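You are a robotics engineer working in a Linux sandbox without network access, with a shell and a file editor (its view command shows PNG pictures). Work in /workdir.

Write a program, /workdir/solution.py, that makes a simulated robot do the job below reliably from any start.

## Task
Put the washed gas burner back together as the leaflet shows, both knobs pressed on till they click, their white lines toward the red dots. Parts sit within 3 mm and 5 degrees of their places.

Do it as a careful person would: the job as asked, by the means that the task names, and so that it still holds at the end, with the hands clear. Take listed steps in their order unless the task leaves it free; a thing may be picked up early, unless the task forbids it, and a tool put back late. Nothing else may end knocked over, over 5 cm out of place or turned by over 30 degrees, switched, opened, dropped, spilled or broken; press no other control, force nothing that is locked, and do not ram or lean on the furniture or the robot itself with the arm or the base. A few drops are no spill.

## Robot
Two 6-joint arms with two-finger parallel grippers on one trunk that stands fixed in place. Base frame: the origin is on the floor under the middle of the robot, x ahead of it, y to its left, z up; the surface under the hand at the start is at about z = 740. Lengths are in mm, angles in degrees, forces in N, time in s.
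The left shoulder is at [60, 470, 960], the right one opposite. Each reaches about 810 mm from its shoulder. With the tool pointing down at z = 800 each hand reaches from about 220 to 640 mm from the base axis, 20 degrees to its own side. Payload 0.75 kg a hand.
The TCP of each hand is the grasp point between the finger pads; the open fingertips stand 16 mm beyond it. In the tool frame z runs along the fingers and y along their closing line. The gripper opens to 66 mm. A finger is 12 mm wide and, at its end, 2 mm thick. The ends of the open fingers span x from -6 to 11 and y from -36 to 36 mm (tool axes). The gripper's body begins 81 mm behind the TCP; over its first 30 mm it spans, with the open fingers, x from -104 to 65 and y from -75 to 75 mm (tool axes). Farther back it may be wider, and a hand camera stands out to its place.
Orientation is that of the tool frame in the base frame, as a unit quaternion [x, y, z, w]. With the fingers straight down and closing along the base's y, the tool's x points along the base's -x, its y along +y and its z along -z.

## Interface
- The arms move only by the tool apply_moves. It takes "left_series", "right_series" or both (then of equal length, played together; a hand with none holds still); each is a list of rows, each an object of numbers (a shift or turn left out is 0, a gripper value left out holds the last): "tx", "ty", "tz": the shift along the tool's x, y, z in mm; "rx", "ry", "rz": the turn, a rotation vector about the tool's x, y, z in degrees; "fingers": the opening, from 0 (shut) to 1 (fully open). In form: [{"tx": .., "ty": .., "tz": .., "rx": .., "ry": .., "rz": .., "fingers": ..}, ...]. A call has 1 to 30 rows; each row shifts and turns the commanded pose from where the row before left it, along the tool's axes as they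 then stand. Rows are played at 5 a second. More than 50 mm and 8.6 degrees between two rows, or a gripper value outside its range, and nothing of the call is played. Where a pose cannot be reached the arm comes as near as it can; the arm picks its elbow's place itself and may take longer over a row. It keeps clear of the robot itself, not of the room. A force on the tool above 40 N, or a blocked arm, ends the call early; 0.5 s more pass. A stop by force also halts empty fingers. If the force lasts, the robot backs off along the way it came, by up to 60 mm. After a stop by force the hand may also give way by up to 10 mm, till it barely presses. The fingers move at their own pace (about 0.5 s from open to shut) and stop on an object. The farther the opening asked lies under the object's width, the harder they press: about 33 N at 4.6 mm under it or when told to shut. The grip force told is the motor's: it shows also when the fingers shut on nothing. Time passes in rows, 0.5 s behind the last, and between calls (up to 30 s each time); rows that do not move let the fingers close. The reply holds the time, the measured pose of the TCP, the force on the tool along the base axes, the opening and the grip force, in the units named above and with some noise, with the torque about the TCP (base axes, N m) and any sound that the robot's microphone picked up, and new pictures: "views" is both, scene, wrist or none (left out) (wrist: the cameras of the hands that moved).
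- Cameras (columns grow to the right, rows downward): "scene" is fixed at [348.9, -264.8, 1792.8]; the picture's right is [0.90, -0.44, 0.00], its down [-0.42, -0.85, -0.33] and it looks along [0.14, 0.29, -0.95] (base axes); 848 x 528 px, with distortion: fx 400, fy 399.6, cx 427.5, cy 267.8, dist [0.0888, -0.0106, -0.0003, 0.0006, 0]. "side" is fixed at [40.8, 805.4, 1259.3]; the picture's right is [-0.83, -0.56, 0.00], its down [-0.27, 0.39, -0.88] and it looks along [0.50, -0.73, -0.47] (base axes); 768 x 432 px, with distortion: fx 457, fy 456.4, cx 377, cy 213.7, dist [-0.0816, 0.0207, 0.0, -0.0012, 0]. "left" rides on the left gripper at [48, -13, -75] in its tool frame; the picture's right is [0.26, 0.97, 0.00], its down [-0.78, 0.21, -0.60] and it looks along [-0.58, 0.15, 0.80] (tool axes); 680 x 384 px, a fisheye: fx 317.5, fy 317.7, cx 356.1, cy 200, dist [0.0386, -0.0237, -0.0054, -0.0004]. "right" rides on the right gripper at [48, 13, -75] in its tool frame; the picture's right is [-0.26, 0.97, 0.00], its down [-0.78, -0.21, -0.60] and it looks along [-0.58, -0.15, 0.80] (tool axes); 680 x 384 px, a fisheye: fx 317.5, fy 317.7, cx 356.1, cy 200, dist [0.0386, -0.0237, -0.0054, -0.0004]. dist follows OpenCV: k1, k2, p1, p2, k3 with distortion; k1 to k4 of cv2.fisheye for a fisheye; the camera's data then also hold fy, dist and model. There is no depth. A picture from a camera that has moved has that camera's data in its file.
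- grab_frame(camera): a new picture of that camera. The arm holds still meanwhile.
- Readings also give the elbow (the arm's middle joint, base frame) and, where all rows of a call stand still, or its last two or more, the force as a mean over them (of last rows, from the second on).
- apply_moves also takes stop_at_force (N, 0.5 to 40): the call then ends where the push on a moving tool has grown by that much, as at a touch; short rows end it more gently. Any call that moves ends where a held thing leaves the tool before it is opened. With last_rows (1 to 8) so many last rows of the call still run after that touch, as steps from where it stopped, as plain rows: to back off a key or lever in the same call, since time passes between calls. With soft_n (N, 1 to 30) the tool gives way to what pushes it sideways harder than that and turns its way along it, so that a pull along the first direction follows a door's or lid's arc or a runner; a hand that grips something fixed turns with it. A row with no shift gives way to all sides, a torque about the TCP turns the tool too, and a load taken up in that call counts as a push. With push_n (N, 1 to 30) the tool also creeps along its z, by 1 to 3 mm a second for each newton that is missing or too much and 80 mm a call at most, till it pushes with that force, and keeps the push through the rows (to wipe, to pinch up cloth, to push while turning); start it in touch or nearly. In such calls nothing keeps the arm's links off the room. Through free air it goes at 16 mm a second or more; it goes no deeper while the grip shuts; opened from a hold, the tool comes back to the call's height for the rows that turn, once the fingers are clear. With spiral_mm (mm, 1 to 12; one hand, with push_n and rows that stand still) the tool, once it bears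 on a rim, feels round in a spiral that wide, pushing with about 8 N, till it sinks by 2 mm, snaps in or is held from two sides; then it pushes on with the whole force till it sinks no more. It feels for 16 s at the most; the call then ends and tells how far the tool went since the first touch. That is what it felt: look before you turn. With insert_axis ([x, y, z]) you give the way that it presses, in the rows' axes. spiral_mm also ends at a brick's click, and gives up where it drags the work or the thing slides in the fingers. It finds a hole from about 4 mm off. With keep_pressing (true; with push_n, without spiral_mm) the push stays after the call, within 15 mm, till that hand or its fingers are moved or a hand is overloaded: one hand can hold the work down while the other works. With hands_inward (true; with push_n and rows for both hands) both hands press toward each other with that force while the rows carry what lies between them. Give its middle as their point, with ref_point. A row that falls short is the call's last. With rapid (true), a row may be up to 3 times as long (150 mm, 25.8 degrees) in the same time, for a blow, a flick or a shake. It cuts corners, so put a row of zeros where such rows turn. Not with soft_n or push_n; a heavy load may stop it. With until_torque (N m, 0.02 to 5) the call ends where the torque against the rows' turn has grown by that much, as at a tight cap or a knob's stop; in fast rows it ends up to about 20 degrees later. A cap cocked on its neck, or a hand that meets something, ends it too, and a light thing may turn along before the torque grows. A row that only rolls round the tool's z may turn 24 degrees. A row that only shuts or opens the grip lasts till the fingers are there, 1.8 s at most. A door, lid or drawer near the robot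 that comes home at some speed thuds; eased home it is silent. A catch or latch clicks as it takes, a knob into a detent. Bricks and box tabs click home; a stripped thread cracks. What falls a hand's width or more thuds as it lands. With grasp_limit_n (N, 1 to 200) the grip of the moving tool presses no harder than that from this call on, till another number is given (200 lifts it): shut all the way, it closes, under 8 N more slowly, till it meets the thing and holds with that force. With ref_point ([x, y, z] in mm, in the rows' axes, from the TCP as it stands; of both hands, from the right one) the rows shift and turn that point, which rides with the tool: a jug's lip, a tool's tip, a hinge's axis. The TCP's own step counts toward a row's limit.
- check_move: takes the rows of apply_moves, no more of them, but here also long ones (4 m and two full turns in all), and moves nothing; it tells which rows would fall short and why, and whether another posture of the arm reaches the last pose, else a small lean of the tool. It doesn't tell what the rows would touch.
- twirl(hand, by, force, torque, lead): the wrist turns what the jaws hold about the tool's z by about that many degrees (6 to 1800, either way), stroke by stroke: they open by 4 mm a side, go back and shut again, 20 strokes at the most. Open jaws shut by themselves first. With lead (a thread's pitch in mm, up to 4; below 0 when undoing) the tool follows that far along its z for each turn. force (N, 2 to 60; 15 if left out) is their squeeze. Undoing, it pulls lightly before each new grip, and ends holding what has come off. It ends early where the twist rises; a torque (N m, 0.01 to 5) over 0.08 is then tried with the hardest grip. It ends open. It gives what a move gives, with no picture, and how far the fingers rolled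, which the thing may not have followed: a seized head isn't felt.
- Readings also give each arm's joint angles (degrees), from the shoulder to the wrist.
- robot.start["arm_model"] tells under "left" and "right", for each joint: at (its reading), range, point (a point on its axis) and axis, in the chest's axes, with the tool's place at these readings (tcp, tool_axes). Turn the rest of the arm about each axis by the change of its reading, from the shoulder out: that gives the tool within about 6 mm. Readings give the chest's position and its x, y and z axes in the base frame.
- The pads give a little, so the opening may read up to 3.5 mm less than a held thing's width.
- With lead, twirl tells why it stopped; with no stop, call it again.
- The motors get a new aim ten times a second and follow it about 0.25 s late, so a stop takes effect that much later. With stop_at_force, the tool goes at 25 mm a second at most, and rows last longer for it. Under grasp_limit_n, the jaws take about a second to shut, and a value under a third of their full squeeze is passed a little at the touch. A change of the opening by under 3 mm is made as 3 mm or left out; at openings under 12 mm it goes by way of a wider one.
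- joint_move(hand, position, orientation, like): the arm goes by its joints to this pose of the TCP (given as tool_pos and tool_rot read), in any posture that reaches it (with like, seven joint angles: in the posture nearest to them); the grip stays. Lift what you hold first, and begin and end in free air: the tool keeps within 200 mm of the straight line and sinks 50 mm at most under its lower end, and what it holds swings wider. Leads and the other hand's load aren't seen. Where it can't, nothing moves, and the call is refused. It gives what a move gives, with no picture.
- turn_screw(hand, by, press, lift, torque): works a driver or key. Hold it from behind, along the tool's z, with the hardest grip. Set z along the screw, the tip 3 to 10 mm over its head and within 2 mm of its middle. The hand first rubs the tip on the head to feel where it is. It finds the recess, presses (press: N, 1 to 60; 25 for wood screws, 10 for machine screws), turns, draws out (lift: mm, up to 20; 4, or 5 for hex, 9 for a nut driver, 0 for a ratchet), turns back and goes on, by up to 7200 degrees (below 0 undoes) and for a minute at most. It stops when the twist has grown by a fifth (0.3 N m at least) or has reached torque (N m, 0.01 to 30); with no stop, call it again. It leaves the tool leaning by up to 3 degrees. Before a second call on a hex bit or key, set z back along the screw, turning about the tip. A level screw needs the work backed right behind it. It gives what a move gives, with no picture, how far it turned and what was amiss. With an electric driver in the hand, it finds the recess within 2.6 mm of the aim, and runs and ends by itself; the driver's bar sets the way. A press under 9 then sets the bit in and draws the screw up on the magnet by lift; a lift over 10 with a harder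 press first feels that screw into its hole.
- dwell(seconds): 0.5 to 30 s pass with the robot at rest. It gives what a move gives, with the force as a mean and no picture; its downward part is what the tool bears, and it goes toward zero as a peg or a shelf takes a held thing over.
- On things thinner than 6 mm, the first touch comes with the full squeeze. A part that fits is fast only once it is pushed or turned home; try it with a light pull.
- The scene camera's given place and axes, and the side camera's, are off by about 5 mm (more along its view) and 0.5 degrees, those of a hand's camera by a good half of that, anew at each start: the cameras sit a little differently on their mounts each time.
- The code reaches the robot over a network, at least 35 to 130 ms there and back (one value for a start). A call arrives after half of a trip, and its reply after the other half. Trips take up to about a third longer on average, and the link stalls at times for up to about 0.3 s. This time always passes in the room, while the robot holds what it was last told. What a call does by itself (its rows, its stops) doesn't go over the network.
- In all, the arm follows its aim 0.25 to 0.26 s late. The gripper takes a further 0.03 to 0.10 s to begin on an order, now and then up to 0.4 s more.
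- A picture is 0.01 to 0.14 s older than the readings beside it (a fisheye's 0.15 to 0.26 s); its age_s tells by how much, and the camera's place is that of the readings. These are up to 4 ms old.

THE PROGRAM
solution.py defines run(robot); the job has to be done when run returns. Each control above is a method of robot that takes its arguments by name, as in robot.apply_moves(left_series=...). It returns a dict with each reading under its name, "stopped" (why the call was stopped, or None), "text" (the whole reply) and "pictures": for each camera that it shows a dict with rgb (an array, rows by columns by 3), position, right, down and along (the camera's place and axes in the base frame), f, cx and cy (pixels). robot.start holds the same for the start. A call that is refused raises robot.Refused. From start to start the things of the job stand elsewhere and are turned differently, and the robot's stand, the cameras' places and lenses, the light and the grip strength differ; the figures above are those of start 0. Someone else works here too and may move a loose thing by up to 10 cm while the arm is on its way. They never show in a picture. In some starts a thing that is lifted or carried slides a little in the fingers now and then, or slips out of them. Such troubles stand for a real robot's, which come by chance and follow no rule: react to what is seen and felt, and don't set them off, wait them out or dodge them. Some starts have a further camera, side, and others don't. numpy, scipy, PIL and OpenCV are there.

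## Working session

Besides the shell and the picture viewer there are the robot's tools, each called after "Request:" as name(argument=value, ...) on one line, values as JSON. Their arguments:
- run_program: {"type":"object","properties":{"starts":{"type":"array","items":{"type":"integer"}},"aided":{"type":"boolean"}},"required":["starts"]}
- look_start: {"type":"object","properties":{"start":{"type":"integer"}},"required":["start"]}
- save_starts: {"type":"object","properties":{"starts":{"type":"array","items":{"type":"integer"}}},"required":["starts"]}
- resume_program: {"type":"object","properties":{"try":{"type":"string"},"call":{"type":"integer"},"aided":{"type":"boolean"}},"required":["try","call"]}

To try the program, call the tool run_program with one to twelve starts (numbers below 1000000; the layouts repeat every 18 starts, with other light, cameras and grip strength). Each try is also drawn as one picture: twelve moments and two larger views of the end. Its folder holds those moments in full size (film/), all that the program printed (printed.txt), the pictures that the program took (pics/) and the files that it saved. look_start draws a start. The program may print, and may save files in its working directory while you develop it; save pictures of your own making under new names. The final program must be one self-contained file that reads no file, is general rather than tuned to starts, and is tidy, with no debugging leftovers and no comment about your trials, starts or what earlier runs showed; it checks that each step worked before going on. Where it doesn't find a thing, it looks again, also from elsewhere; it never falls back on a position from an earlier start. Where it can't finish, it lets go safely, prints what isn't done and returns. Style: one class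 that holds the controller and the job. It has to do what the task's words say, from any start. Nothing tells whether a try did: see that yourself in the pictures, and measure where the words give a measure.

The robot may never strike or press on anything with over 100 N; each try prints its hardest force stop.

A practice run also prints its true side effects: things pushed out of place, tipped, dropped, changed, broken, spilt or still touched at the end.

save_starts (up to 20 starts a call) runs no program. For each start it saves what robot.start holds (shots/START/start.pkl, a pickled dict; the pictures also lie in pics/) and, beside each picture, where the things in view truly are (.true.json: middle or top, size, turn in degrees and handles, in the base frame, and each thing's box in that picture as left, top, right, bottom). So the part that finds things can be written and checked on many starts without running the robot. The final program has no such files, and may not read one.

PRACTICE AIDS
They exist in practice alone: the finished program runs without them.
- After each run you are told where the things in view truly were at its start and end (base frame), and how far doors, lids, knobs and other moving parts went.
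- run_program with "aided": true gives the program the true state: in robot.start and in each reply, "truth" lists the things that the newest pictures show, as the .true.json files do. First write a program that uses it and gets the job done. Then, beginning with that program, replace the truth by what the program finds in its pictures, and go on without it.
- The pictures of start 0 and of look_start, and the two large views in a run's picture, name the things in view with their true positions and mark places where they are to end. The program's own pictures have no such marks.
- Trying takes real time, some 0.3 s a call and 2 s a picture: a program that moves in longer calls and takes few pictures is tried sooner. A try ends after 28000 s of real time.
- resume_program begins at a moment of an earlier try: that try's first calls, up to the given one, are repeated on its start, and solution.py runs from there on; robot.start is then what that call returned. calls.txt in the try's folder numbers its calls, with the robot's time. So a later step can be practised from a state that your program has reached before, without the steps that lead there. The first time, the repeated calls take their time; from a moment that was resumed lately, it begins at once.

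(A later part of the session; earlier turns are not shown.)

View /workdir/v/f.png

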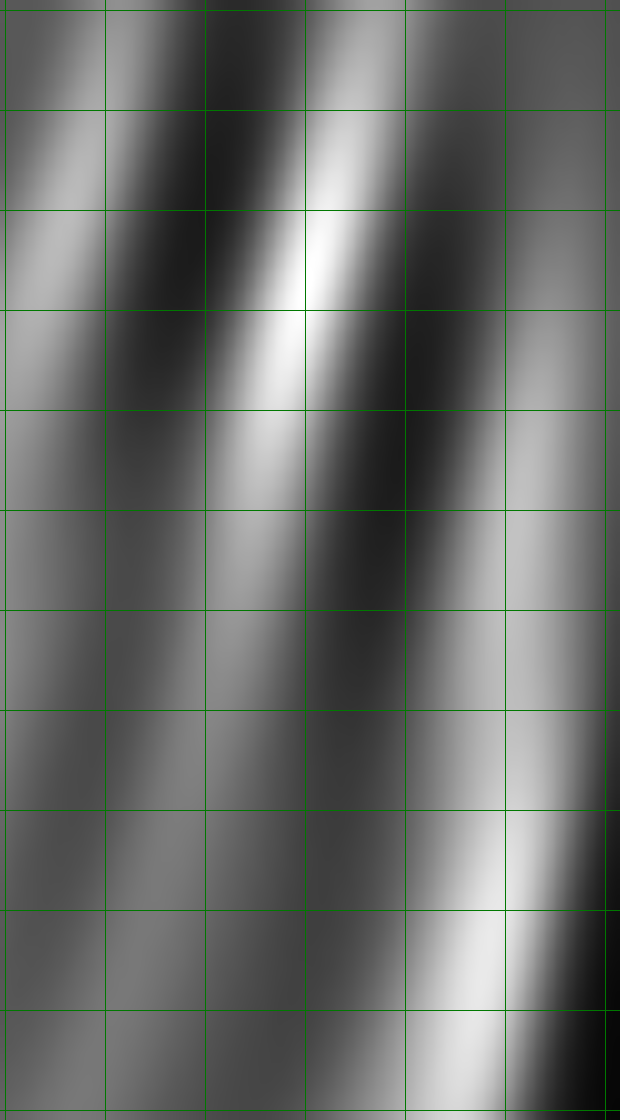

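```bash
cd /workdir; wc -l src/*; cat src/a_geometry.py src/b_shapes.py
```

```text
  197 src/a_geometry.py
  219 src/b_shapes.py
  333 src/c_vision.py
 1057 src/d_job.py
    2 src/e_run.py
 1808 total
"""Puts the washed gas burner back together in the order of its leaflet.

Lengths are in mm and angles in degrees. A pose is a 4 x 4 matrix, a twist is a shift followed by
a rotation vector, and the covariance of a pose is that of a twist in the thing's own axes.
Things are found and measured by laying the outlines of their shapes on the edges in a picture.
"""
from contextlib import suppress
from itertools import chain, product
from types import SimpleNamespace as Record

import cv2
import numpy as np
from scipy.spatial import cKDTree
from scipy.spatial.transform import Rotation

# ------------------------------------------------------------------------------------------ poses


def shift(*xyz):
    xyz = np.asarray(xyz[0] if len(xyz) == 1 else xyz, float)
    pose = np.tile(np.eye(4), xyz.shape[:-1] + (1, 1))
    pose[..., :3, 3] = xyz
    return pose


def turn(axis, degrees):
    angle = np.radians(degrees)
    i, j = {'x': (1, 2), 'y': (2, 0), 'z': (0, 1)}[axis]
    pose = np.tile(np.eye(4), np.shape(angle) + (1, 1))
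    pose[..., i, i] = pose[..., j, j] = np.cos(angle)
    pose[..., j, i], pose[..., i, j] = np.sin(angle), -np.sin(angle)
    return pose


def twist(vector):
    vector = np.asarray(vector, float)
    pose = shift(vector[..., :3])
    pose[..., :3, :3] = Rotation.from_rotvec(vector[..., 3:], degrees=True).as_matrix()
    return pose


def untwist(pose):
    spin = Rotation.from_matrix(pose[..., :3, :3]).as_rotvec(degrees=True)
    return np.concatenate([pose[..., :3, 3], spin], -1)


def between(first, second):
    """The second pose in the axes of the first."""
    return np.linalg.inv(first) @ second


def apply(pose, points):
    """Points (n x 3) carried by one pose or by each of many."""
    return points @ np.swapaxes(pose[..., :3, :3], -1, -2) + pose[..., None, :3, 3]


def spread(sigmas, frame=np.eye(4)):
    """Covariance of a pose that is uncertain along and about the axes of a frame given in it."""
    carry = untwist(frame @ twist(1e-4 * np.diag(sigmas)) @ np.linalg.inv(frame)) / 1e-4
    return carry.T @ carry


def unit(vectors):
    return vectors / (np.linalg.norm(vectors, axis=-1, keepdims=True) + 1e-12)


def ramp(value, low, high):
    return np.clip((value - low) / (high - low), 0, 1)


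def tilt(pose):
    return np.degrees(np.arccos(np.clip(pose[..., 2, 2], -1, 1)))


def heading(pose):
    return np.degrees(np.arctan2(pose[1, 0] - pose[0, 1], pose[0, 0] + pose[1, 1]))


def middle(kind, pose):
    return pose[:3, :3] @ kind.middle + pose[:3, 3]


def level_axes(kind, pose):
    """Axes like the robot's at the lowest level of a part, given in the part's own."""
    foot = *middle(kind, pose)[:2], apply(pose, kind.points)[:, 2].min()
    return between(pose, shift(foot))


def likeliest(cov, misses):
    """Where in a plane to try next for a hole, given the doubt about it and the tries that missed."""
    spots = np.array(list(product(np.arange(-7, 7.1, 0.25), repeat=2)))
    chances = np.exp(-0.5 * np.sum(spots @ np.linalg.inv(cov) * spots, 1))
    for miss in misses:
        chances *= 1 - 0.85 * np.exp(-0.5 * np.sum((spots - miss) ** 2, 1))
    return spots[chances.argmax()]


def pointing(yaw, lean):
    """A tool that points down, its camera at the rear, leaning forward along that yaw."""
    return turn('z', yaw) @ turn('y', 180 - np.asarray(lean, float))


# ------------------------------------------------------------------------------------------- arms

SHOULDERS = {'left': np.array([60., 470, 960]), 'right': np.array([60., -470, 960])}
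JOINT_SIGNS = {'left': np.array([-1, 1, 1, -1, 1, -1]), 'right': np.ones(6)}
UPPER_ARM, ELBOW_OFFSET, FOREARM, HAND_LENGTH = 300, 59.55, 300, 199.8
LOWEST_JOINTS = np.array([-120, -70, 23, -150, 8, -168])
HIGHEST_JOINTS = np.array([120, 66, 155, 150, 122, 168])
JOINT_SAG = np.array([0, 0.135, 0.075, 0.25, 0.2, 0])        # per mm that a degree lifts the hand
JOINT_PLAY = np.array([0.1, 0.05, 0.36, 0.1, 0.13, 0.1])     # friction, to either side
JOINT_DRAG = np.array([0, 0.085, 0, 0, 0, 0])                # more friction, per mm as above

# The hand in the tool's axes. A finger's sections are z, x from, x to, y from and y to (outward
# from half the opening); the boxes of the body are x from, x to, half of y, z from and z to.
FINGER = np.array([(-84, -36, 29, 8, 28), (-57, -28, 25, 6.5, 27), (-49, -24.6, 26.8, 6, 27),
                   (-44, -23, 25.4, 5.6, 27), (-41, -22, 22, 5.4, 27), (-40, -21.6, 21, 5.3, 21.6),
                   (16.2, -2.5, 8.1, 0, 2)])
HAND_BODY = np.array([(-35, 32, 75, -112, -74), (40, 64, 26, -100, -60),
                      (-104, -35, 26, -130, -82), (-42, 42, 40, -240, -110)])
PAD = shift(3, 0, 9)   # the place on the fingers that is laid against a part


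def forward(hand, joints):
    q = np.moveaxis(joints, -1, 0)
    return (shift(SHOULDERS[hand]) @ turn('z', q[0]) @ turn('y', q[1])
            @ shift(ELBOW_OFFSET, 0, UPPER_ARM) @ turn('y', q[2]) @ shift(0, 0, FOREARM)
            @ turn('z', q[3]) @ turn('y', q[4]) @ turn('z', q[5]) @ shift(0, 0, HAND_LENGTH))


def backward(hand, tool):
    """Joint angles for tool poses; beyond reach the elbow comes out straight."""
    wrist = tool[..., :3, 3] - HAND_LENGTH * tool[..., :3, 2] - SHOULDERS[hand]
    x, y, z = np.moveaxis(wrist, -1, 0)
    upper, bend = np.hypot(UPPER_ARM, ELBOW_OFFSET), np.arctan2(ELBOW_OFFSET, UPPER_ARM)
    span = np.clip(np.linalg.norm(wrist, axis=-1), 50, upper + FOREARM - 1e-6)
    rise = np.arccos((upper ** 2 + span ** 2 - FOREARM ** 2) / (2 * upper * span))
    fold = np.arccos((span ** 2 - upper ** 2 - FOREARM ** 2) / (2 * upper * FOREARM))
    arm = np.degrees([np.arctan2(y, x), np.arctan2(np.hypot(x, y), z) - rise - bend, fold + bend])
    rest = between(turn('z', arm[0]) @ turn('y', arm[1] + arm[2]), tool)
    return np.stack([*arm, np.degrees(np.arctan2(rest[..., 1, 2], rest[..., 0, 2])), tilt(rest),
                     np.degrees(np.arctan2(rest[..., 2, 1], -rest[..., 2, 0]))], -1)


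def jacobian(hand, joints, depth=0):
    """How far a point on the tool's axis moves along x, y and z for a degree of each joint."""
    tools = forward(hand, joints[..., None, :] + 1e-3 * np.vstack([np.zeros(6), np.eye(6)]))
    points = (tools @ (0, 0, depth, 1))[..., :3]
    return np.swapaxes(points[..., 1:, :] - points[..., :1, :], -1, -2) / 1e-3


def lags(hand, joints):
    """By how much the commands lead the joints for the arm's weight, and for their friction."""
    levers = jacobian(hand, joints, -110)[..., 2, :]
    return JOINT_SAG * levers, JOINT_PLAY + JOINT_DRAG * np.abs(levers)


def strain(joints):
    """How awkward a posture is; infinite where the arm cannot take it."""
    margin = np.minimum(joints - LOWEST_JOINTS, HIGHEST_JOINTS - joints)
    cost = (ramp(margin, 14, 0) ** 2).sum(-1) + 2 * ramp(joints[..., 2], 70, 30) ** 2
    cost += (joints[..., 3] / 90) ** 2 + 2 * ramp(joints[..., 4], 28, 8) ** 2
    cost += 0.3 * (joints[..., 5] / 150) ** 2
    return np.where(margin.min(-1) > 0, cost, np.inf)


def clearance(tools, points, inner, outer, load=None):
    """The least gap between the points and the hand at each tool pose.

    The fingers count at all openings from inner to outer. A load is the pose of a held part in
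    the tool's axes and the two corners of the box that it fills.
    """
    centres = tools[:, :3, 3]
    near = np.all((points > centres.min(0) - 170) & (points < centres.max(0) + 170), 1)
    local = apply(np.linalg.inv(tools), np.vstack([points[near], (0, 0, -1e4)])).astype(np.float32)
    x, y, z = local[..., 0], np.abs(local[..., 1]), local[..., 2]
    x0, x1, _, y1 = (np.interp(z, FINGER[:, 0], column) for column in FINGER.T[1:])
    gap = np.maximum.reduce([x0 - x, x - x1, inner / 2 - y, y - y1 - outer / 2,
                             z - FINGER[-1, 0], FINGER[0, 0] - z])
    for x0, x1, half, z0, z1 in HAND_BODY:
        gap = np.minimum(gap, np.maximum.reduce([x0 - x, x - x1, y - half, z0 - z, z - z1]))
    if load is not None:
        pose, low, high = load
        own = apply(np.linalg.inv(pose), local)
        gap = np.minimum(gap, np.maximum(low - own, own - high).max(-1))
    return gap.min(1)


def hand_corners(opening):
    """The corners of the hand in the tool's axes, those of the fingertips last."""
    body = [(x, side * half, z) for x0, x1, half, z0, z1 in HAND_BODY
            for x, side, z in product((x0, x1), (1, -1), (z0, z1))]
    fingers = [(x, side * (opening / 2 + y1), z) for z, x0, x1, _, y1 in FINGER
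               for x, side in product((x0, x1), (1, -1))]
    return np.array(body + fingers)


# ----------------------------------------------------------------------------------------- shapes


def solid(rings, look, closed=False):
    """A mesh of quads through a stack of rings of points; look names its colour, if it counts."""
    count, size, _ = rings.shape
    i, j = np.mgrid[:count if closed else count - 1, :size]
    up, on = (i + 1) % count * size, (j + 1) % size
    quads = np.stack([i * size + j, i * size + on, up + on, up + j], -1).reshape(-1, 4)
    points = rings.reshape(-1, 3)
    corners = points[quads]
    normals = unit(np.cross(corners[:, 2] - corners[:, 0], corners[:, 3] - corners[:, 1]))
    faces = {(a, b): face for face, quad in enumerate(quads.tolist())
             for a, b in zip(quad, quad[1:] + quad[:1])}
    edges = np.array([(a, b, face, faces[b, a]) for (a, b), face in faces.items()
                      if a < b and (b, a) in faces])
    sharp = normals[edges[:, 2:]].prod(1).sum(1) < 0.6
    return Record(points=points, quads=quads, normals=normals, edges=edges, sharp=sharp, look=look)


def lathe(profile, look, at=(0, 0, 0), sides=32, hollow=False):
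    """A round solid; its profile (radius, height) runs outward, up and inward again."""
    if not hollow:
        profile = [(1e-3, profile[0][1]), *profile, (1e-3, profile[-1][1])]
    radius, height = np.array(profile, float).T[..., None]
    angle = np.arange(sides) * 2 * np.pi / sides
    radius = radius * (1 + (np.pi / sides) ** 2 / 3)
    rings = np.stack([radius * np.cos(angle), radius * np.sin(angle), height + 0 * angle], -1)
    return solid(rings + at, look, hollow)


def slab(sections, half, look, pose=np.eye(4)):
    """A plate in the x-z plane; each section is a left and a right corner (x, z), bottom first."""
    rings = np.array([[(a, -half, b), (c, -half, d), (c, half, d), (a, half, b)]
                      for a, b, c, d in sections], float)
    ends = [ring.mean(0) + 1e-3 * (ring - ring.mean(0)) for ring in rings[[0, -1]]]
    return solid(apply(pose, np.array([ends[0], *rings, ends[1]])), look)


def box(x0, x1, half, z0, z1, look, pose=np.eye(4)):
    return slab([(x0, z0, x1, z0), (x0, z1, x1, z1)], half, look, pose)


def basin(profile, half_x, half_y, look):
    """A solid with rounded corners; its profile (radius of the corners, height) runs upward."""
    angles = np.radians([90 * side + angle for side in range(4)
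                         for angle in (*np.zeros(7), 22.5, 45, 67.5)])
    corners = np.array([(1, -1), (1, 1), (-1, 1), (-1, -1), (1, -1)]) * (half_x, half_y)
    shares = np.minimum(np.arange(10) / 6, 1)[:, None]
    spine = np.vstack([a + shares * (b - a) for a, b in zip(corners, corners[1:])])
    outward = np.stack([np.cos(angles), np.sin(angles)], -1)
    rings = [np.c_[spine + radius * outward, np.full(40, z)] for radius, z in profile]
    return solid(np.array([rings[0] * (1e-3, 1e-3, 1), *rings, rings[-1] * (1e-3, 1e-3, 1)]), look)


def dot(radius, at, look):
    return lathe([(radius, 0.1), (radius, 0.12)], look, at, 16)


def cloud(shape, spacing=6):
    """Points spread over the faces of a shape."""
    patches = []
    for mesh in shape:
        for a, b, c, d in mesh.points[mesh.quads]:
            u, v = (np.linspace(0, 1, int(max(map(np.linalg.norm, sides)) / spacing * 1.5) + 2)
                    for sides in ((b - a, c - d), (d - a, c - b)))
            low, high = a + u[:, None] * (b - a), d + u[:, None] * (c - d)
            patches.append((low + v[:, None, None] * (high - low)).reshape(-1, 3))
    points = np.vstack(patches)
    points = points[np.argsort(-points[:, 2] - 0.1 * np.hypot(*points.T[:2]))]
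    return points[np.unique(np.round(points / spacing), axis=0, return_index=True)[1]]


def hand_points(opening):
    """Points spread over the hand, in the tool's axes."""
    z, x0, x1, y0, y1 = FINGER.T + opening / 2 * np.array([0, 0, 0, 1, 1])[:, None]
    rings = np.array([(x0, y0, z), (x1, y0, z), (x1, y1, z), (x0, y1, z)]).transpose(2, 0, 1)
    finger = cloud([solid(rings, None)], 8)
    body = cloud([box(*row, None) for row in HAND_BODY], 22)
    return np.vstack([finger, finger * (1, -1, 1), body])


def holds(width, room, contact, leans, yaws=(0,), back=0.0, toll=0.0, risk=0.0):
    """Ways to hold a part, one for each lean and yaw about a contact frame in the part's axes.

    The room is left beside the part as the fingers come, and a shallow hold stays back from the
    contact. The risk counts against taking the part so, and the toll against fitting it so.
    """
    return [Record(width=width, opening=width + 2 * room, toll=toll, risk=risk,
                   tool=contact @ pointing(yaw, lean) @ shift(0, 0, -back) @ np.linalg.inv(PAD))
            for yaw in yaws for lean in leans]


def kind(name, shape, ways, entry, guided, falls, release=-2, spins=range(0, 360, 15),
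         marks=None, turns=(0,)):
    """A kind of part.

    Its grasps are tool poses in its axes: a row for each way to hold it, a column for each spin
    about its axis. At the entry's height above its seat it can first touch, below the guided
    height it is surely in, and the hand takes it down to the release height at most. The falls
    are the turns by which it can lie tipped over. Upright it is known by its marks, and it may
    stand at each of the turns.
    """
    points, spins = cloud(shape, 4), turn('z', np.array(spins))
    low, high = points.min(0), points.max(0)
    for way in ways:
        x, y, z = (apply(np.linalg.inv(way.tool), points) - PAD[:3, 3]).T
        way.approach = max(32, 20 - z[(np.abs(x) < 20) & (np.abs(y) < way.opening / 2 + 9)].min())
    fallen = []
    for fall in falls:
        tipped = turn(*fall) @ shift(-(low + high) / 2)
        angles = np.arange(0, 1 if fall == UPSIDE_DOWN else 360, 15)
        fallen.append(shift(0, 0, -apply(tipped, points)[:, 2].min()) @ turn('z', angles) @ tipped)
    return Record(name=name, shape=shape, points=cloud(shape), skin=cKDTree(points), low=low,
                  high=high, middle=(low + high) / 2, holds=ways, spins=spins,
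                  grasps=np.array([spins @ way.tool for way in ways]), entry=entry, guided=guided,
                  release=release, marks=marks or shape, upright=turn('z', np.array(turns)),
                  fallen=fallen)


TABLE = 740.0          # heights in the robot's frame
TRAY_FLOOR = 744.0
PLATE = 810.0

# The base's axes start in the middle of the burner, on the plate; x leads away from the knobs.
SOCKETS = [turn('z', angle) @ shift(98, 0, 0) for angle in (315, 225, 45, 135)]
NOZZLES = [shift(0, y, 20.2) for y in (-15, 15)]
SPINDLES = [shift(-138, y, 0) for y in (-55, 55)]
BASE_BODY = [box(-170, 110, 115, -62, 0, None)]
BASE = [lathe([(35, 0), (35, 13.7), (32, 14), (32, 20.2)], None),
        *(box(-13.25, 13.25, 7.8, 0, 17.35, 'dark', at) for at in SOCKETS),
        *(lathe([(3.7, 0), (3.7, 10.7), (3.1, 11.3)], 'brass', at[:3, 3], 16) for at in NOZZLES),
        *(lathe([(2.85, 0), (2.85, 13.1), (2.25, 13.7)], 'brass', at[:3, 3], 16)
          for at in SPINDLES),
        *(dot(3.7, at[:3, 3] + (28, 0, 0), 'red') for at in SPINDLES),
        *(dot(1.7, (at @ turn('z', angle) @ shift(28.1, 0, 0))[:3, 3], 'dark')
          for at in SPINDLES for angle in (90, 135))]
GAS_INLET = [box(110, 135, 9, -50, -30, None, shift(0, -70, 0))]
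HOLDER = [box(-14, 14, 8.5, 0, 18.5, None)]
TRAY = [basin([(12, 0), (18, 9), (18, 11), (17, 12)], 147, 117, 'cream')]
TRAY_RIM = [*(box(x - 3, x + 3, 135, 11, 13, None) for x in (-162, 162)),
            *(box(-165, 165, 3, 11, 13, None, shift(0, y, 0)) for y in (-132, 132))]
LEAFLET = [box(0, 2, 212, 0, 300, 'white', turn('y', 29.5))]
ROBOT_STAND = [box(175, 190, 590, 780, 848, None)]

LEANS = (-50, -35, -20, -10, 0, 10, 20, 28, 35, 42, 48, 54)
FEW_LEANS = (-35, -20, 0, 15, 30, 45)
FLAT_LEANS = (-110, -90, -75, -62, 62, 75, 90, 110)
EDGE_LEANS = (-56, -50, -44, -38, 44, 50, 56)
UPWARD_LEANS = (-150, -120, 120, 150, 180)
UPSIDE_DOWN = 'x', 180
OVER = turn(*UPSIDE_DOWN)
NEVER = np.inf         # the toll of a hold that only serves to turn a part over or to pass it on

BOWL = kind('drip bowl',
            [lathe([(35.5, 0), (62.7, 0), (75, 15.6), (75, 17), (73, 17), (61.7, 2.4),
                    (35.5, 2.4)], 'dark', sides=48, hollow=True)],
            holds(2, 4.5, shift(0, 70.2, 11.5) @ turn('x', -28), (-15, 0, 15), (0, 180)),
            entry=20.2, guided=7, falls=[])
TUBE = kind('mixer tube',
            [lathe([(7.2, 0), (7.9, 0.7), (7.9, 21.3), (7.2, 22), (5.5, 22), (4.2, 20.5)], 'brass',
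                   sides=24), dot(4.2, (0, 0, 20.5), 'dark')],
            [*holds(15.8, 6, shift(0, 0, 15.5), LEANS),
             *holds(15.8, 4, shift(0, 0, 15.5), LEANS, back=3.5, toll=3),
             *holds(15.8, 4, shift(0, 0, 11), (-90, 70, 110), back=3, toll=NEVER),
             *holds(22, 4, shift(0, 0, 11) @ turn('x', 90), (-20, 0, 20), back=3, toll=NEVER,
                    risk=4)],
            entry=11.3, guided=6, falls=[('x', 90)])
OTHER_END = shift(0, 0, 22) @ OVER   # both ends of a tube are alike
HEAD_DOTS = [dot(3.7, turn('z', angle)[:3, 0] * 41.3 + (0, 0, 35.3), 'dark')
             for angle in range(0, 360, 60)]
HEAD = kind('burner head',
            [lathe([(32.8, 0), (32.8, 34.7), (50, 34.7), (50, 35.3), (33, 35.3), (33, 40), (32, 41),
                    (30, 41), (29, 40), (29, 35.3), (12.1, 35.3), (12.1, 52.1), (11.2, 53)],
                   'steel', sides=40), *HEAD_DOTS],
            holds(24.2, 6, shift(0, 0, 49), LEANS), entry=30, guided=4.5, falls=[('x', 63.6)],
            marks=HEAD_DOTS, turns=range(0, 60, 6))
RING = kind('flame ring',
            [lathe([(33.3, 0), (51, 0), (51, 7.7), (46.9, 12.5), (33.3, 12.5)], 'brass', sides=48,
                   hollow=True)],
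            [*holds(17.7, 5, shift(0, 42.15, 13.2), LEANS, (0, 180)),
             *holds(17.7, 5, shift(0, 42.15, 1) @ OVER, FEW_LEANS, toll=NEVER)],
            entry=6, guided=4.4, falls=[UPSIDE_DOWN], release=1.5)
CROWN = kind('burner crown', [lathe([(19, 0), (19, 25.2), (18.2, 26)], 'brass')],
             [*holds(38, 5, shift(0, 0, 20), LEANS),
              *holds(38, 5, shift(0, 0, 9), (*FLAT_LEANS, *UPWARD_LEANS), toll=NEVER)],
             entry=17.7, guided=9, falls=[('x', 90)])
CAP = kind('burner cap',
           [lathe([(11.2, 0), (11.2, 7.9), (20.5, 7.9), (22, 9.4), (22, 14.3), (20.3, 16)],
                  'dark')],
           [*holds(44, 6, shift(0, 0, 13), LEANS),
            *holds(22.4, 6, shift(0, 0, -2) @ OVER, FEW_LEANS, toll=NEVER)],
           entry=8, guided=3.8, falls=[('x', 40), UPSIDE_DOWN])
PRONG_TOP = [(-10, 73.4, 10, 73.4), (-10, 73.41, 10, 87.8), (-10, 73.42, 4.6, 93),
             (-10.01, 73.43, -10, 92.2), (-56, 80.7, -56, 89.6)]
PRONG = kind('pan prong', [slab([(-10, 0, 10, 0), *PRONG_TOP], 4.35, 'dark')],
             [*holds(8.7, 8, shift(0, 0, 42), LEANS + FLAT_LEANS, (180,)),
              *holds(8.7, 8, shift(0, 0, 42), LEANS + FLAT_LEANS, toll=3),
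              *holds(8.7, 8, shift(0, 0, 62), LEANS + FLAT_LEANS, (180,), toll=3),
              *holds(8.7, 8, shift(-1, 0, 81), LEANS + FLAT_LEANS, (0, 180), toll=7, risk=3),
              *holds(8.7, 8, shift(-38, 0, 85), LEANS + FLAT_LEANS, (0, 180), toll=NEVER, risk=3),
              *holds(8.7, 8, shift(0, 0, 10), UPWARD_LEANS, (0, 180), toll=NEVER),
              *holds(20, 7, shift(0, 0, 40), EDGE_LEANS + FLAT_LEANS, (90, 270), toll=1),
              *holds(20, 7, shift(0, 0, 33), (38, *EDGE_LEANS, *FLAT_LEANS), (90, 270), toll=2),
              *holds(20, 7, shift(0, 0, 58), FLAT_LEANS, (90, 270), toll=4),
              *(way for side, z in product((90, -90), (8, 20, 33, 46, 59))
                for way in holds(20, 4.5, shift(0, 0, z) @ turn('x', side) @ shift(0, 0, 5.3),
                                 FEW_LEANS, (90, 270), toll=9, risk=10 - z / 20))],
             entry=17.4, guided=9, spins=[0], turns=range(-102, -77, 6),
             falls=[('x', 90), ('x', -90), ('y', -60.3), ('y', 90), ('y', 183.2)],
             marks=[slab([(-10, 19, 10, 19), *PRONG_TOP], 4.35, 'dark')])
KNOB_LINE = [box(0.2, 13.6, 1.6, 24, 24.15, 'white')]
KNOB = kind('knob',
            [lathe([(19, 0), (19, 3.7), (17.5, 6.6), (15.3, 6.6), (15, 21.1), (13.6, 24)], 'dark')],
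            [*(way for lean in LEANS
               for way in holds(30.5, 6, shift(0, 0, 17), [lean], toll=(lean / 24) ** 6)),
             *holds(38, 5, shift(0, 0, 2), (*FLAT_LEANS, *UPWARD_LEANS), toll=NEVER)],
            entry=13.7, guided=9, falls=[('x', 103), UPSIDE_DOWN], release=-12)
KEYED = (PRONG, KNOB)   # these have to sit at one heading
```

```bash
cd /workdir; cat src/c_vision.py
```

```text
# ----------------------------------------------------------------------------------------- vision

BLUR = 0.4         # pixels by which all edges of a thing may seem to lie too far in or out
ROUGHNESS = 0.25   # mm by which a shape may differ from its thing; nearby, that is many pixels


def camera_pose(shot):
    pose = shift(shot['position'])
    left, _, right = np.linalg.svd(np.array([shot['right'], shot['down'], shot['along']]).T)
    pose[:3, :3] = left @ right
    return pose


def develop(shot, pose):
    """A picture ready for measuring, with its colours balanced and the camera's pose."""
    rgb = shot['rgb'].astype(np.float32)
    plain = rgb[(rgb.min(2) > 25) & (rgb.max(2) < 245)][::7]
    rgb /= np.median(plain / plain.mean(1, keepdims=True), 0)
    rgb = cv2.GaussianBlur(rgb, (0, 0), 0.6)
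    free = np.zeros(rgb.shape[:2], np.uint8)
    free[4:-4, 4:-4] = 1
    fisheye = shot.get('model') == 'fisheye'
    if fisheye:
        rows, columns = np.indices(free.shape)
        free[np.hypot(columns - shot['cx'], rows - shot['cy']) > shot['f']] = 0
    return Record(rgb=rgb, tones=tones(rgb), free=free, pose=pose, fisheye=fisheye,
                  focal=np.array([shot['f'], shot.get('fy', shot['f'])]),
                  centre=np.array([shot['cx'], shot['cy']]),
                  bend=[float(k) for k in shot.get('dist', np.zeros(5))])


def tones(rgb):
    """For each look, a measure that is high on things of that look."""
    red, green, blue = np.moveaxis(rgb, -1, 0)
    total = np.maximum(red + green + blue, 0) + 45
    brass = 3 * (0.6 * red + 0.4 * green - blue) / total
    dark = -np.log(total + 30) - np.minimum(brass, 0.35)
    steel = -3 * np.minimum(brass, 0.4)
    return dict(dark=dark, white=-dark, brass=brass, steel=steel, cream=-0.7 * steel - 0.7 * dark,
                red=4 * (red - green) / total)


def project(picture, points):
    """The pixels of points that are given in the camera's axes."""
    x, y, z = np.moveaxis(points, -1, 0)
    k = picture.bend
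    if picture.fisheye:
        radius = np.sqrt(x * x + y * y) + 1e-9
        angle = np.arctan2(radius, z)
        s = angle * angle
        scale = angle * (1 + s * (k[0] + s * (k[1] + s * (k[2] + s * k[3])))) / radius
        u, v = x * scale, y * scale
    else:
        z = np.maximum(z, 1)
        x, y = x / z, y / z
        s = np.minimum(x * x + y * y, 2.5)
        scale = 1 + s * (k[0] + s * (k[1] + s * k[4]))
        u = x * scale + 2 * k[2] * x * y + k[3] * (s + 2 * x * x)
        v = y * scale + 2 * k[3] * x * y + k[2] * (s + 2 * y * y)
    return np.stack([u, v], -1) * picture.focal + picture.centre


def pixel(image, uv):
    column, row = np.moveaxis((uv + 0.5).astype(np.int32), -1, 0)
    return image[np.clip(row, 0, image.shape[0] - 1), np.clip(column, 0, image.shape[1] - 1)]


def mask_fingers(picture, mount, opening):
    """Takes what the fingers cover out of a hand's picture."""
    covered = np.zeros_like(picture.free)
    levels = np.union1d(FINGER[:, 0], np.arange(-70, 16, 14))
    sections = np.array([np.interp(levels, FINGER[:, 0], column) for column in FINGER.T]).T
    for side, k, part in product((1, -1), range(len(levels) - 1), range(4)):
        corners = [(x, side * (opening / 2 + y0 + (y1 - y0) * share / 4), z)
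                   for z, x0, x1, y0, y1 in sections[k:k + 2]
                   for x, share in product((x0, x1), (part, part + 1))]
        uv = project(picture, apply(np.linalg.inv(mount), np.array(corners)))
        cv2.fillConvexPoly(covered, cv2.convexHull(np.round(uv).astype(np.int32)), 1)
    picture.free[cv2.dilate(covered, np.ones((7, 7), np.uint8)) > 0] = 0


def without(picture, points):
    """A copy of a picture with that taken out which these closely set points cover."""
    local, free = apply(np.linalg.inv(picture.pose), points), picture.free.copy()
    local = local[local[:, 2] > 20]
    radii = 3.5 * picture.focal[0] / np.linalg.norm(local, axis=1) + 1.5
    for (u, v), radius in zip(project(picture, local), radii):
        cv2.circle(free, (round(u), round(v)), int(radius), 0, -1)
    return Record(**{**vars(picture), 'free': free})


def hides(mesh, eye, points, slack=0.0):
    """Which of the points the mesh hides from the eye."""
    corners, rays = mesh.points - eye, points - eye
    middle = corners.mean(0)
    radius = np.linalg.norm(corners - middle, axis=1).max()
    near = np.linalg.norm(np.cross(unit(rays), middle), axis=1) < radius
    if near.any():
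        depth = np.sum(mesh.normals * corners[mesh.quads[:, 0]], 1)
        quads, rays = corners[mesh.quads[depth < 0]], rays[near]
        walls = np.cross(quads, np.roll(quads, -1, 1))
        hit = rays @ mesh.normals[depth < 0].T < depth[depth < 0] - slack
        for k in range(4):
            hit &= rays @ walls[:, k].T <= 0
        near[near] = hit.any(1)
    return near


def outline(picture, shape, pose, spacing=3.0, others=(), folds=False):
    """Points on the outline of a shape at a pose, with the way outward at each of them.

    The others are pairs of a shape and its pose. Points that they hide are left out, and so are
    those that have something of the same look behind them. From close by, a dark thing's gloss
    also shows its folds, the sharp edges within its outline.
    """
    eye, step = between(pose, picture.pose)[:3, 3], spacing / picture.focal[0]
    found = []
    for index, mesh in enumerate(shape):
        if mesh.look:
            front = np.sum(mesh.normals * (eye - mesh.points[mesh.quads[:, 0]]), 1) > 0
            fronts = front[mesh.edges[:, 2:]].sum(1)
            shown = (fronts == 1) | (fronts == 2) & mesh.sharp & (folds and mesh.look == 'dark')
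            edges, looks = mesh.edges[shown], np.where(fronts[shown] == 1, mesh.look, 'fold')
            a, b = mesh.points[np.where(front[edges[:, 2:3]], edges[:, :2], edges[:, 1::-1]).T]
            lengths = np.linalg.norm(unit(a - eye) - unit(b - eye), axis=1)
            ends = np.cumsum(lengths)
            along = np.arange(step / 2, lengths.sum(), step)
            k = np.minimum(np.searchsorted(ends, along), len(ends) - 1)
            points = b[k] + (a - b)[k] * ((ends[k] - along) / lengths[k])[:, None]
            outward = unit(np.cross((b - a)[k], eye - points))
            found.append((points, outward, np.full(len(k), index), looks[k]))
    points, outward, meshes, looks = map(np.concatenate, zip(*found))
    grain = (np.linalg.norm(points - eye, axis=1) * (looks != 'fold'))[:, None] / picture.focal[0]
    keep = np.ones(len(points), bool)
    for things, at, margins in [(shape, pose, (1.2,)), *((*other, (1.2, 5)) for other in others)]:
        into = between(at, pose)
        own_eye = apply(into, eye[None])[0]
        for mesh, margin in product(things, margins):
            alike = (looks == mesh.look)[:, None]
            if margin < 2 or alike.any():
                rays = apply(into, points + outward * grain * margin) - own_eye
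                keep &= ~hides(mesh, own_eye, own_eye + rays * np.where(alike, 3, 1), 0.3)
    return subset(Record(points=points, outward=outward, meshes=meshes, looks=looks), keep)


def subset(samples, keep):
    return Record(**{name: values[keep] for name, values in vars(samples).items()})


def contrast(picture, samples, poses, probe):
    """How each outline point stands out at each of many poses, from -1 to 1; NaN where unseen."""
    views = between(picture.pose, poses)
    inner, outer = (project(picture, apply(views, samples.points + way * samples.outward))
                    for way in (-probe, probe))
    result = np.zeros(inner.shape[:2], np.float32)
    for look in set(samples.looks):
        own, tone = samples.looks == look, picture.tones[look]
        result[:, own] = pixel(tone, inner[:, own]) - pixel(tone, outer[:, own])
    seen = pixel(picture.free, inner) & pixel(picture.free, outer)
    return np.where(seen, np.clip(result / 0.35, -1, 1), np.nan)


def agreement(contrasts):
    """The mean contrast of an outline, lowered where much of it is unseen."""
    seen = np.isfinite(contrasts).sum(1)
    return np.nansum(contrasts, 1) / (0.7 * seen + 0.3 * contrasts.shape[1] + 1e-9)


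def nearest_edges(picture, uv, normals, looks, reach):
    """How far along each normal the best edge lies, in pixels, its slope, and how it suits the look."""
    offsets = np.arange(-reach - 3, reach + 3.01, 0.25)
    lines = (uv[:, None] + normals[:, None] * offsets[:, None]).astype(np.float32)
    across = (normals[:, None, ::-1] * (0.8, -0.8)).astype(np.float32)
    rgb = sum(cv2.remap(picture.rgb, lines + k * across, None, cv2.INTER_CUBIC)
              for k in (-1, 0, 1)) / 3
    tone, offsets = tones(rgb), offsets[10:-10]

    def at(values, k):
        return values[:, 10 + k:values.shape[1] - 10 + k]

    def drop(look):
        return at(tone[look], -5) - at(tone[look], 5)

    slope = np.linalg.norm(at(rgb, -3) - at(rgb, 3), axis=2)
    slope /= 0.577 * rgb.sum(2).mean(1, keepdims=True) + 25
    behind, inside = at(tone['brass'], 7), np.maximum(at(tone['brass'], -5), at(tone['brass'], -10))
    gates = dict(dark=0.25 + 0.75 * ramp(drop('dark'), -0.03, 0.08),
                 brass=ramp(behind, 0.65, 0.35) * (0.3 + 0.7 * ramp(inside - behind, 0, 0.2)),
                 red=ramp(drop('red'), 0, 0.16), white=ramp(drop('white'), 0, 0.2),
                 cream=0.1 + 0.9 * ramp(drop('cream') + drop('white'), -0.05, 0.15),
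                 steel=0.5 + 0.5 * ramp(drop('steel'), -0.06, 0.18), fold=0.6)
    gate = sum(values * (looks == look)[:, None] for look, values in gates.items())
    merit = np.sqrt(np.minimum(slope, 0.35)) * gate * np.exp(-0.5 * (offsets / reach) ** 2)
    merit = merit[:, 1:-1] * (slope[:, 1:-1] >= slope[:, :-2]) * (slope[:, 1:-1] > slope[:, 2:])
    i, j = np.arange(len(uv)), merit.argmax(1) + 1
    before, peak, after = slope[i, j - 1], slope[i, j], slope[i, j + 1]
    fine = np.clip(0.5 * (before - after) / (before - 2 * peak + after - 1e-9), -1, 1)
    return offsets[j] + 0.25 * fine, peak * (merit.max(1) > 0), gate[i, j]


def flow(picture, pose, points):
    """The pixels of a thing's points, and how they move with each component of a twist."""
    poses = between(picture.pose, pose) @ twist(1e-2 * np.vstack([np.zeros(6), np.eye(6)]))
    uv = project(picture, apply(poses, points))
    return uv[0], np.moveaxis(uv[1:] - uv[0], 0, -1) / 1e-2


def fit(picture, shape, expected, cov, start=None, others=(), reaches=(5, 3, 2, 1.5), folds=False):
    """The pose that best agrees both with the picture and with what was expected.

    Blur may swell or shrink the whole outline, so that counts for nothing. The quality is the
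    share of the visible outline that lies on an edge.
    """
    pose, prior = expected if start is None else start, np.linalg.inv(cov)
    for reach in reaches:
        samples = outline(picture, shape, pose, 3, others, folds)
        uv, motion = flow(picture, pose, samples.points)
        keep = pixel(picture.free, uv) > 0
        if keep.sum() < 8:
            return Record(pose=expected, cov=cov, quality=0.0, support=0.0, count=0)
        samples, uv, motion = subset(samples, keep), uv[keep], motion[keep]
        sight = samples.points - between(pose, picture.pose)[:3, 3]
        tangents = unit((motion[..., :3] @ np.cross(sight, samples.outward)[..., None])[..., 0])
        normals = tangents[:, ::-1] * (1, -1)
        rates = (normals[:, None] @ motion)[:, 0]
        way = np.sign(np.sum(rates[:, :3] * samples.outward, 1))[:, None]
        coarse = np.hypot(1, ROUGHNESS * picture.focal[0] / np.linalg.norm(sight, axis=1))[:, None]
        normals, rates = normals * way * coarse, rates * way / coarse
        offsets, slopes, suits = nearest_edges(picture, uv, normals, samples.looks, reach)
        misses, away, strength = offsets, untwist(between(expected, pose)), slopes * suits
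        for _ in range(6):
            weights = ramp(strength, 0.03, 0.15) / (1 + (misses / (0.3 * reach)) ** 2) ** 2
            swell = weights / (weights.sum() + BLUR ** -2)
            weighted = (rates - swell @ rates) * weights[:, None]
            info = weighted.T @ rates
            step = np.linalg.solve(info + prior, weighted.T @ offsets - prior @ away)
            misses = offsets - rates @ step
            misses -= swell @ misses
        pose = pose @ twist(step)
    good = (np.abs(misses) < 1) & (strength > 0.05)
    return Record(pose=pose, cov=np.linalg.inv(info + prior), quality=good.mean(), count=len(good),
                  support=np.mean((np.abs(misses) < 1) & (slopes > 0.05)),
                  uv=uv + normals * (rates @ step)[:, None], good=good,  #D
                  info=info, pull=rates.T @ (weights * misses))


def match_marks(picture, shape, expected, cov, start, others=()):
    """Moves a pose so that each separate mark of the shape lands on its match nearby."""
    pose, prior = start, np.linalg.inv(cov)
    for span in (14, 7):
        samples = outline(picture, shape, pose, 2, others)
        uv, motion = flow(picture, pose, samples.points)
        normals = 1.5 * unit((motion[..., :3] @ samples.outward[..., None])[..., 0])
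        moves = np.array(list(product(range(-span, span + 1), repeat=2)))
        marks = []
        for mesh in set(samples.meshes):
            own = (samples.meshes == mesh) & (pixel(picture.free, uv) > 0)
            if own.sum() >= 8 and np.linalg.norm(normals[own].mean(0)) < 0.5:
                tone, moved = picture.tones[shape[mesh].look], uv[own] + moves[:, None]
                steps = pixel(tone, moved - normals[own]) - pixel(tone, moved + normals[own])
                merit = np.clip(steps, -0.3, 0.3).mean(1)
                if merit.max() > 0.08:
                    marks.append(np.r_[samples.points[own].mean(0), moves[merit.argmax()]])
        if len(marks) < 2:
            break
        centres, moves = np.hsplit(np.array(marks), [3])
        seen = flow(picture, pose, centres)[0] + moves
        for scale in (10, 8, 6, 4, 3, 2, 2):
            uv, motion = flow(picture, pose, centres)
            rates = motion.reshape(-1, 6)
            weights = np.repeat(1 / (1 + np.sum((seen - uv) ** 2, 1) / scale ** 2), 2)
            pull = rates.T @ (weights * (seen - uv).ravel()) - prior @ untwist(between(expected, pose))
            pose = pose @ twist(np.linalg.solve(rates.T @ (rates * weights[:, None]) + prior, pull))
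    return pose


def scan(picture, shape, stances, centre, extent, step, count=4):
    """The best places for a shape within a rectangle, as pairs of agreement and pose.

    A stance is the shape's pose at x = y = 0, which gives its height and how it is turned.
    """
    axes = (np.arange(c - e, c + e + 1, step) for c, e in zip(centre, extent))
    spots = np.stack(np.meshgrid(*axes, [stances[0][2, 3]]), -1).reshape(-1, 3)
    uv = project(picture, apply(np.linalg.inv(picture.pose), spots))
    spots = spots[np.all((uv > -30) & (uv < np.array(picture.free.shape[::-1]) + 30), 1)]
    cells = np.round(unit(spots - picture.pose[:3, 3]) / 0.2) @ (1, 100, 0)
    size = np.ptp(np.vstack([mesh.points for mesh in shape]), axis=0).max()
    found = []
    for cell, stance in product(np.unique(cells), stances):
        poses = shift(spots[cells == cell] * (1, 1, 0)) @ stance
        middle = shift(*spots[cells == cell].mean(0)[:2], 0) @ stance
        grain = np.linalg.norm((middle - picture.pose)[:3, 3]) / picture.focal[0]
        samples = outline(picture, shape, middle, max(1.5, size / grain / 80))
        probe = max(0.8 * step, 1.2 * grain)
        for used, kept in ((11, max(40, len(poses) // 12)), (90, 12)):
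            some = subset(samples, np.s_[::len(samples.points) // used + 1])
            merit = agreement(contrast(picture, some, poses, probe))
            best = np.argsort(-merit)[:kept]
            poses = poses[best]
        found += zip(merit[best], poses)
    places = []
    for merit, pose in sorted(found, key=lambda place: -place[0])[:400]:
        if all(np.linalg.norm((pose - other)[:2, 3]) > 0.4 * size for _, other in places):
            places.append((merit, pose))
    return places[:count]


def hunt(picture, shape, expected, cov, others=(), tries=3):
    """Like fit, for a thing that may be far off: starts from the best of many poses drawn by cov."""
    random = np.random.default_rng(0)
    draws = random.multivariate_normal(np.zeros(6), cov, 3000)
    samples = outline(picture, shape, expected, 2, others)
    samples = subset(samples, np.s_[::len(samples.points) // 150 + 1])
    size = np.ptp(shape[0].points, axis=0).max()
    for share, kept in ((0.35, 60), (0.15, 60), (0, tries)):
        merit = agreement(contrast(picture, samples, expected @ twist(draws), 0.5 + share * size / 8))
        draws = draws[np.argsort(-merit)[:kept]]
        if share:
            draws = np.repeat(draws, 25, 0) + share * random.multivariate_normal(np.zeros(6), cov, 25 * kept)
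    results = [fit(picture, shape, expected, cov, start, others)
               for start in [expected, *(expected @ twist(draws))]]
    return max(results, key=lambda result: result.quality * result.count ** 0.25)


def read_line(picture, pose, others):
    """By how much a knob is turned from a pose, going by its white line; None if none shows."""
    poses = pose @ turn('z', np.arange(0, 360, 2))
    merits = agreement(contrast(picture, outline(picture, KNOB_LINE, pose, 1), poses, 1))
    if merits.max() < 0.5:
        return None
    cov = spread([1, 1, 0.1, 0.1, 0.1, 10])
    line = fit(picture, KNOB_LINE, poses[merits.argmax()], cov, None, others, (3, 2, 1.5))
    return heading(between(pose, line.pose)) if line.quality > 0.5 else None
```

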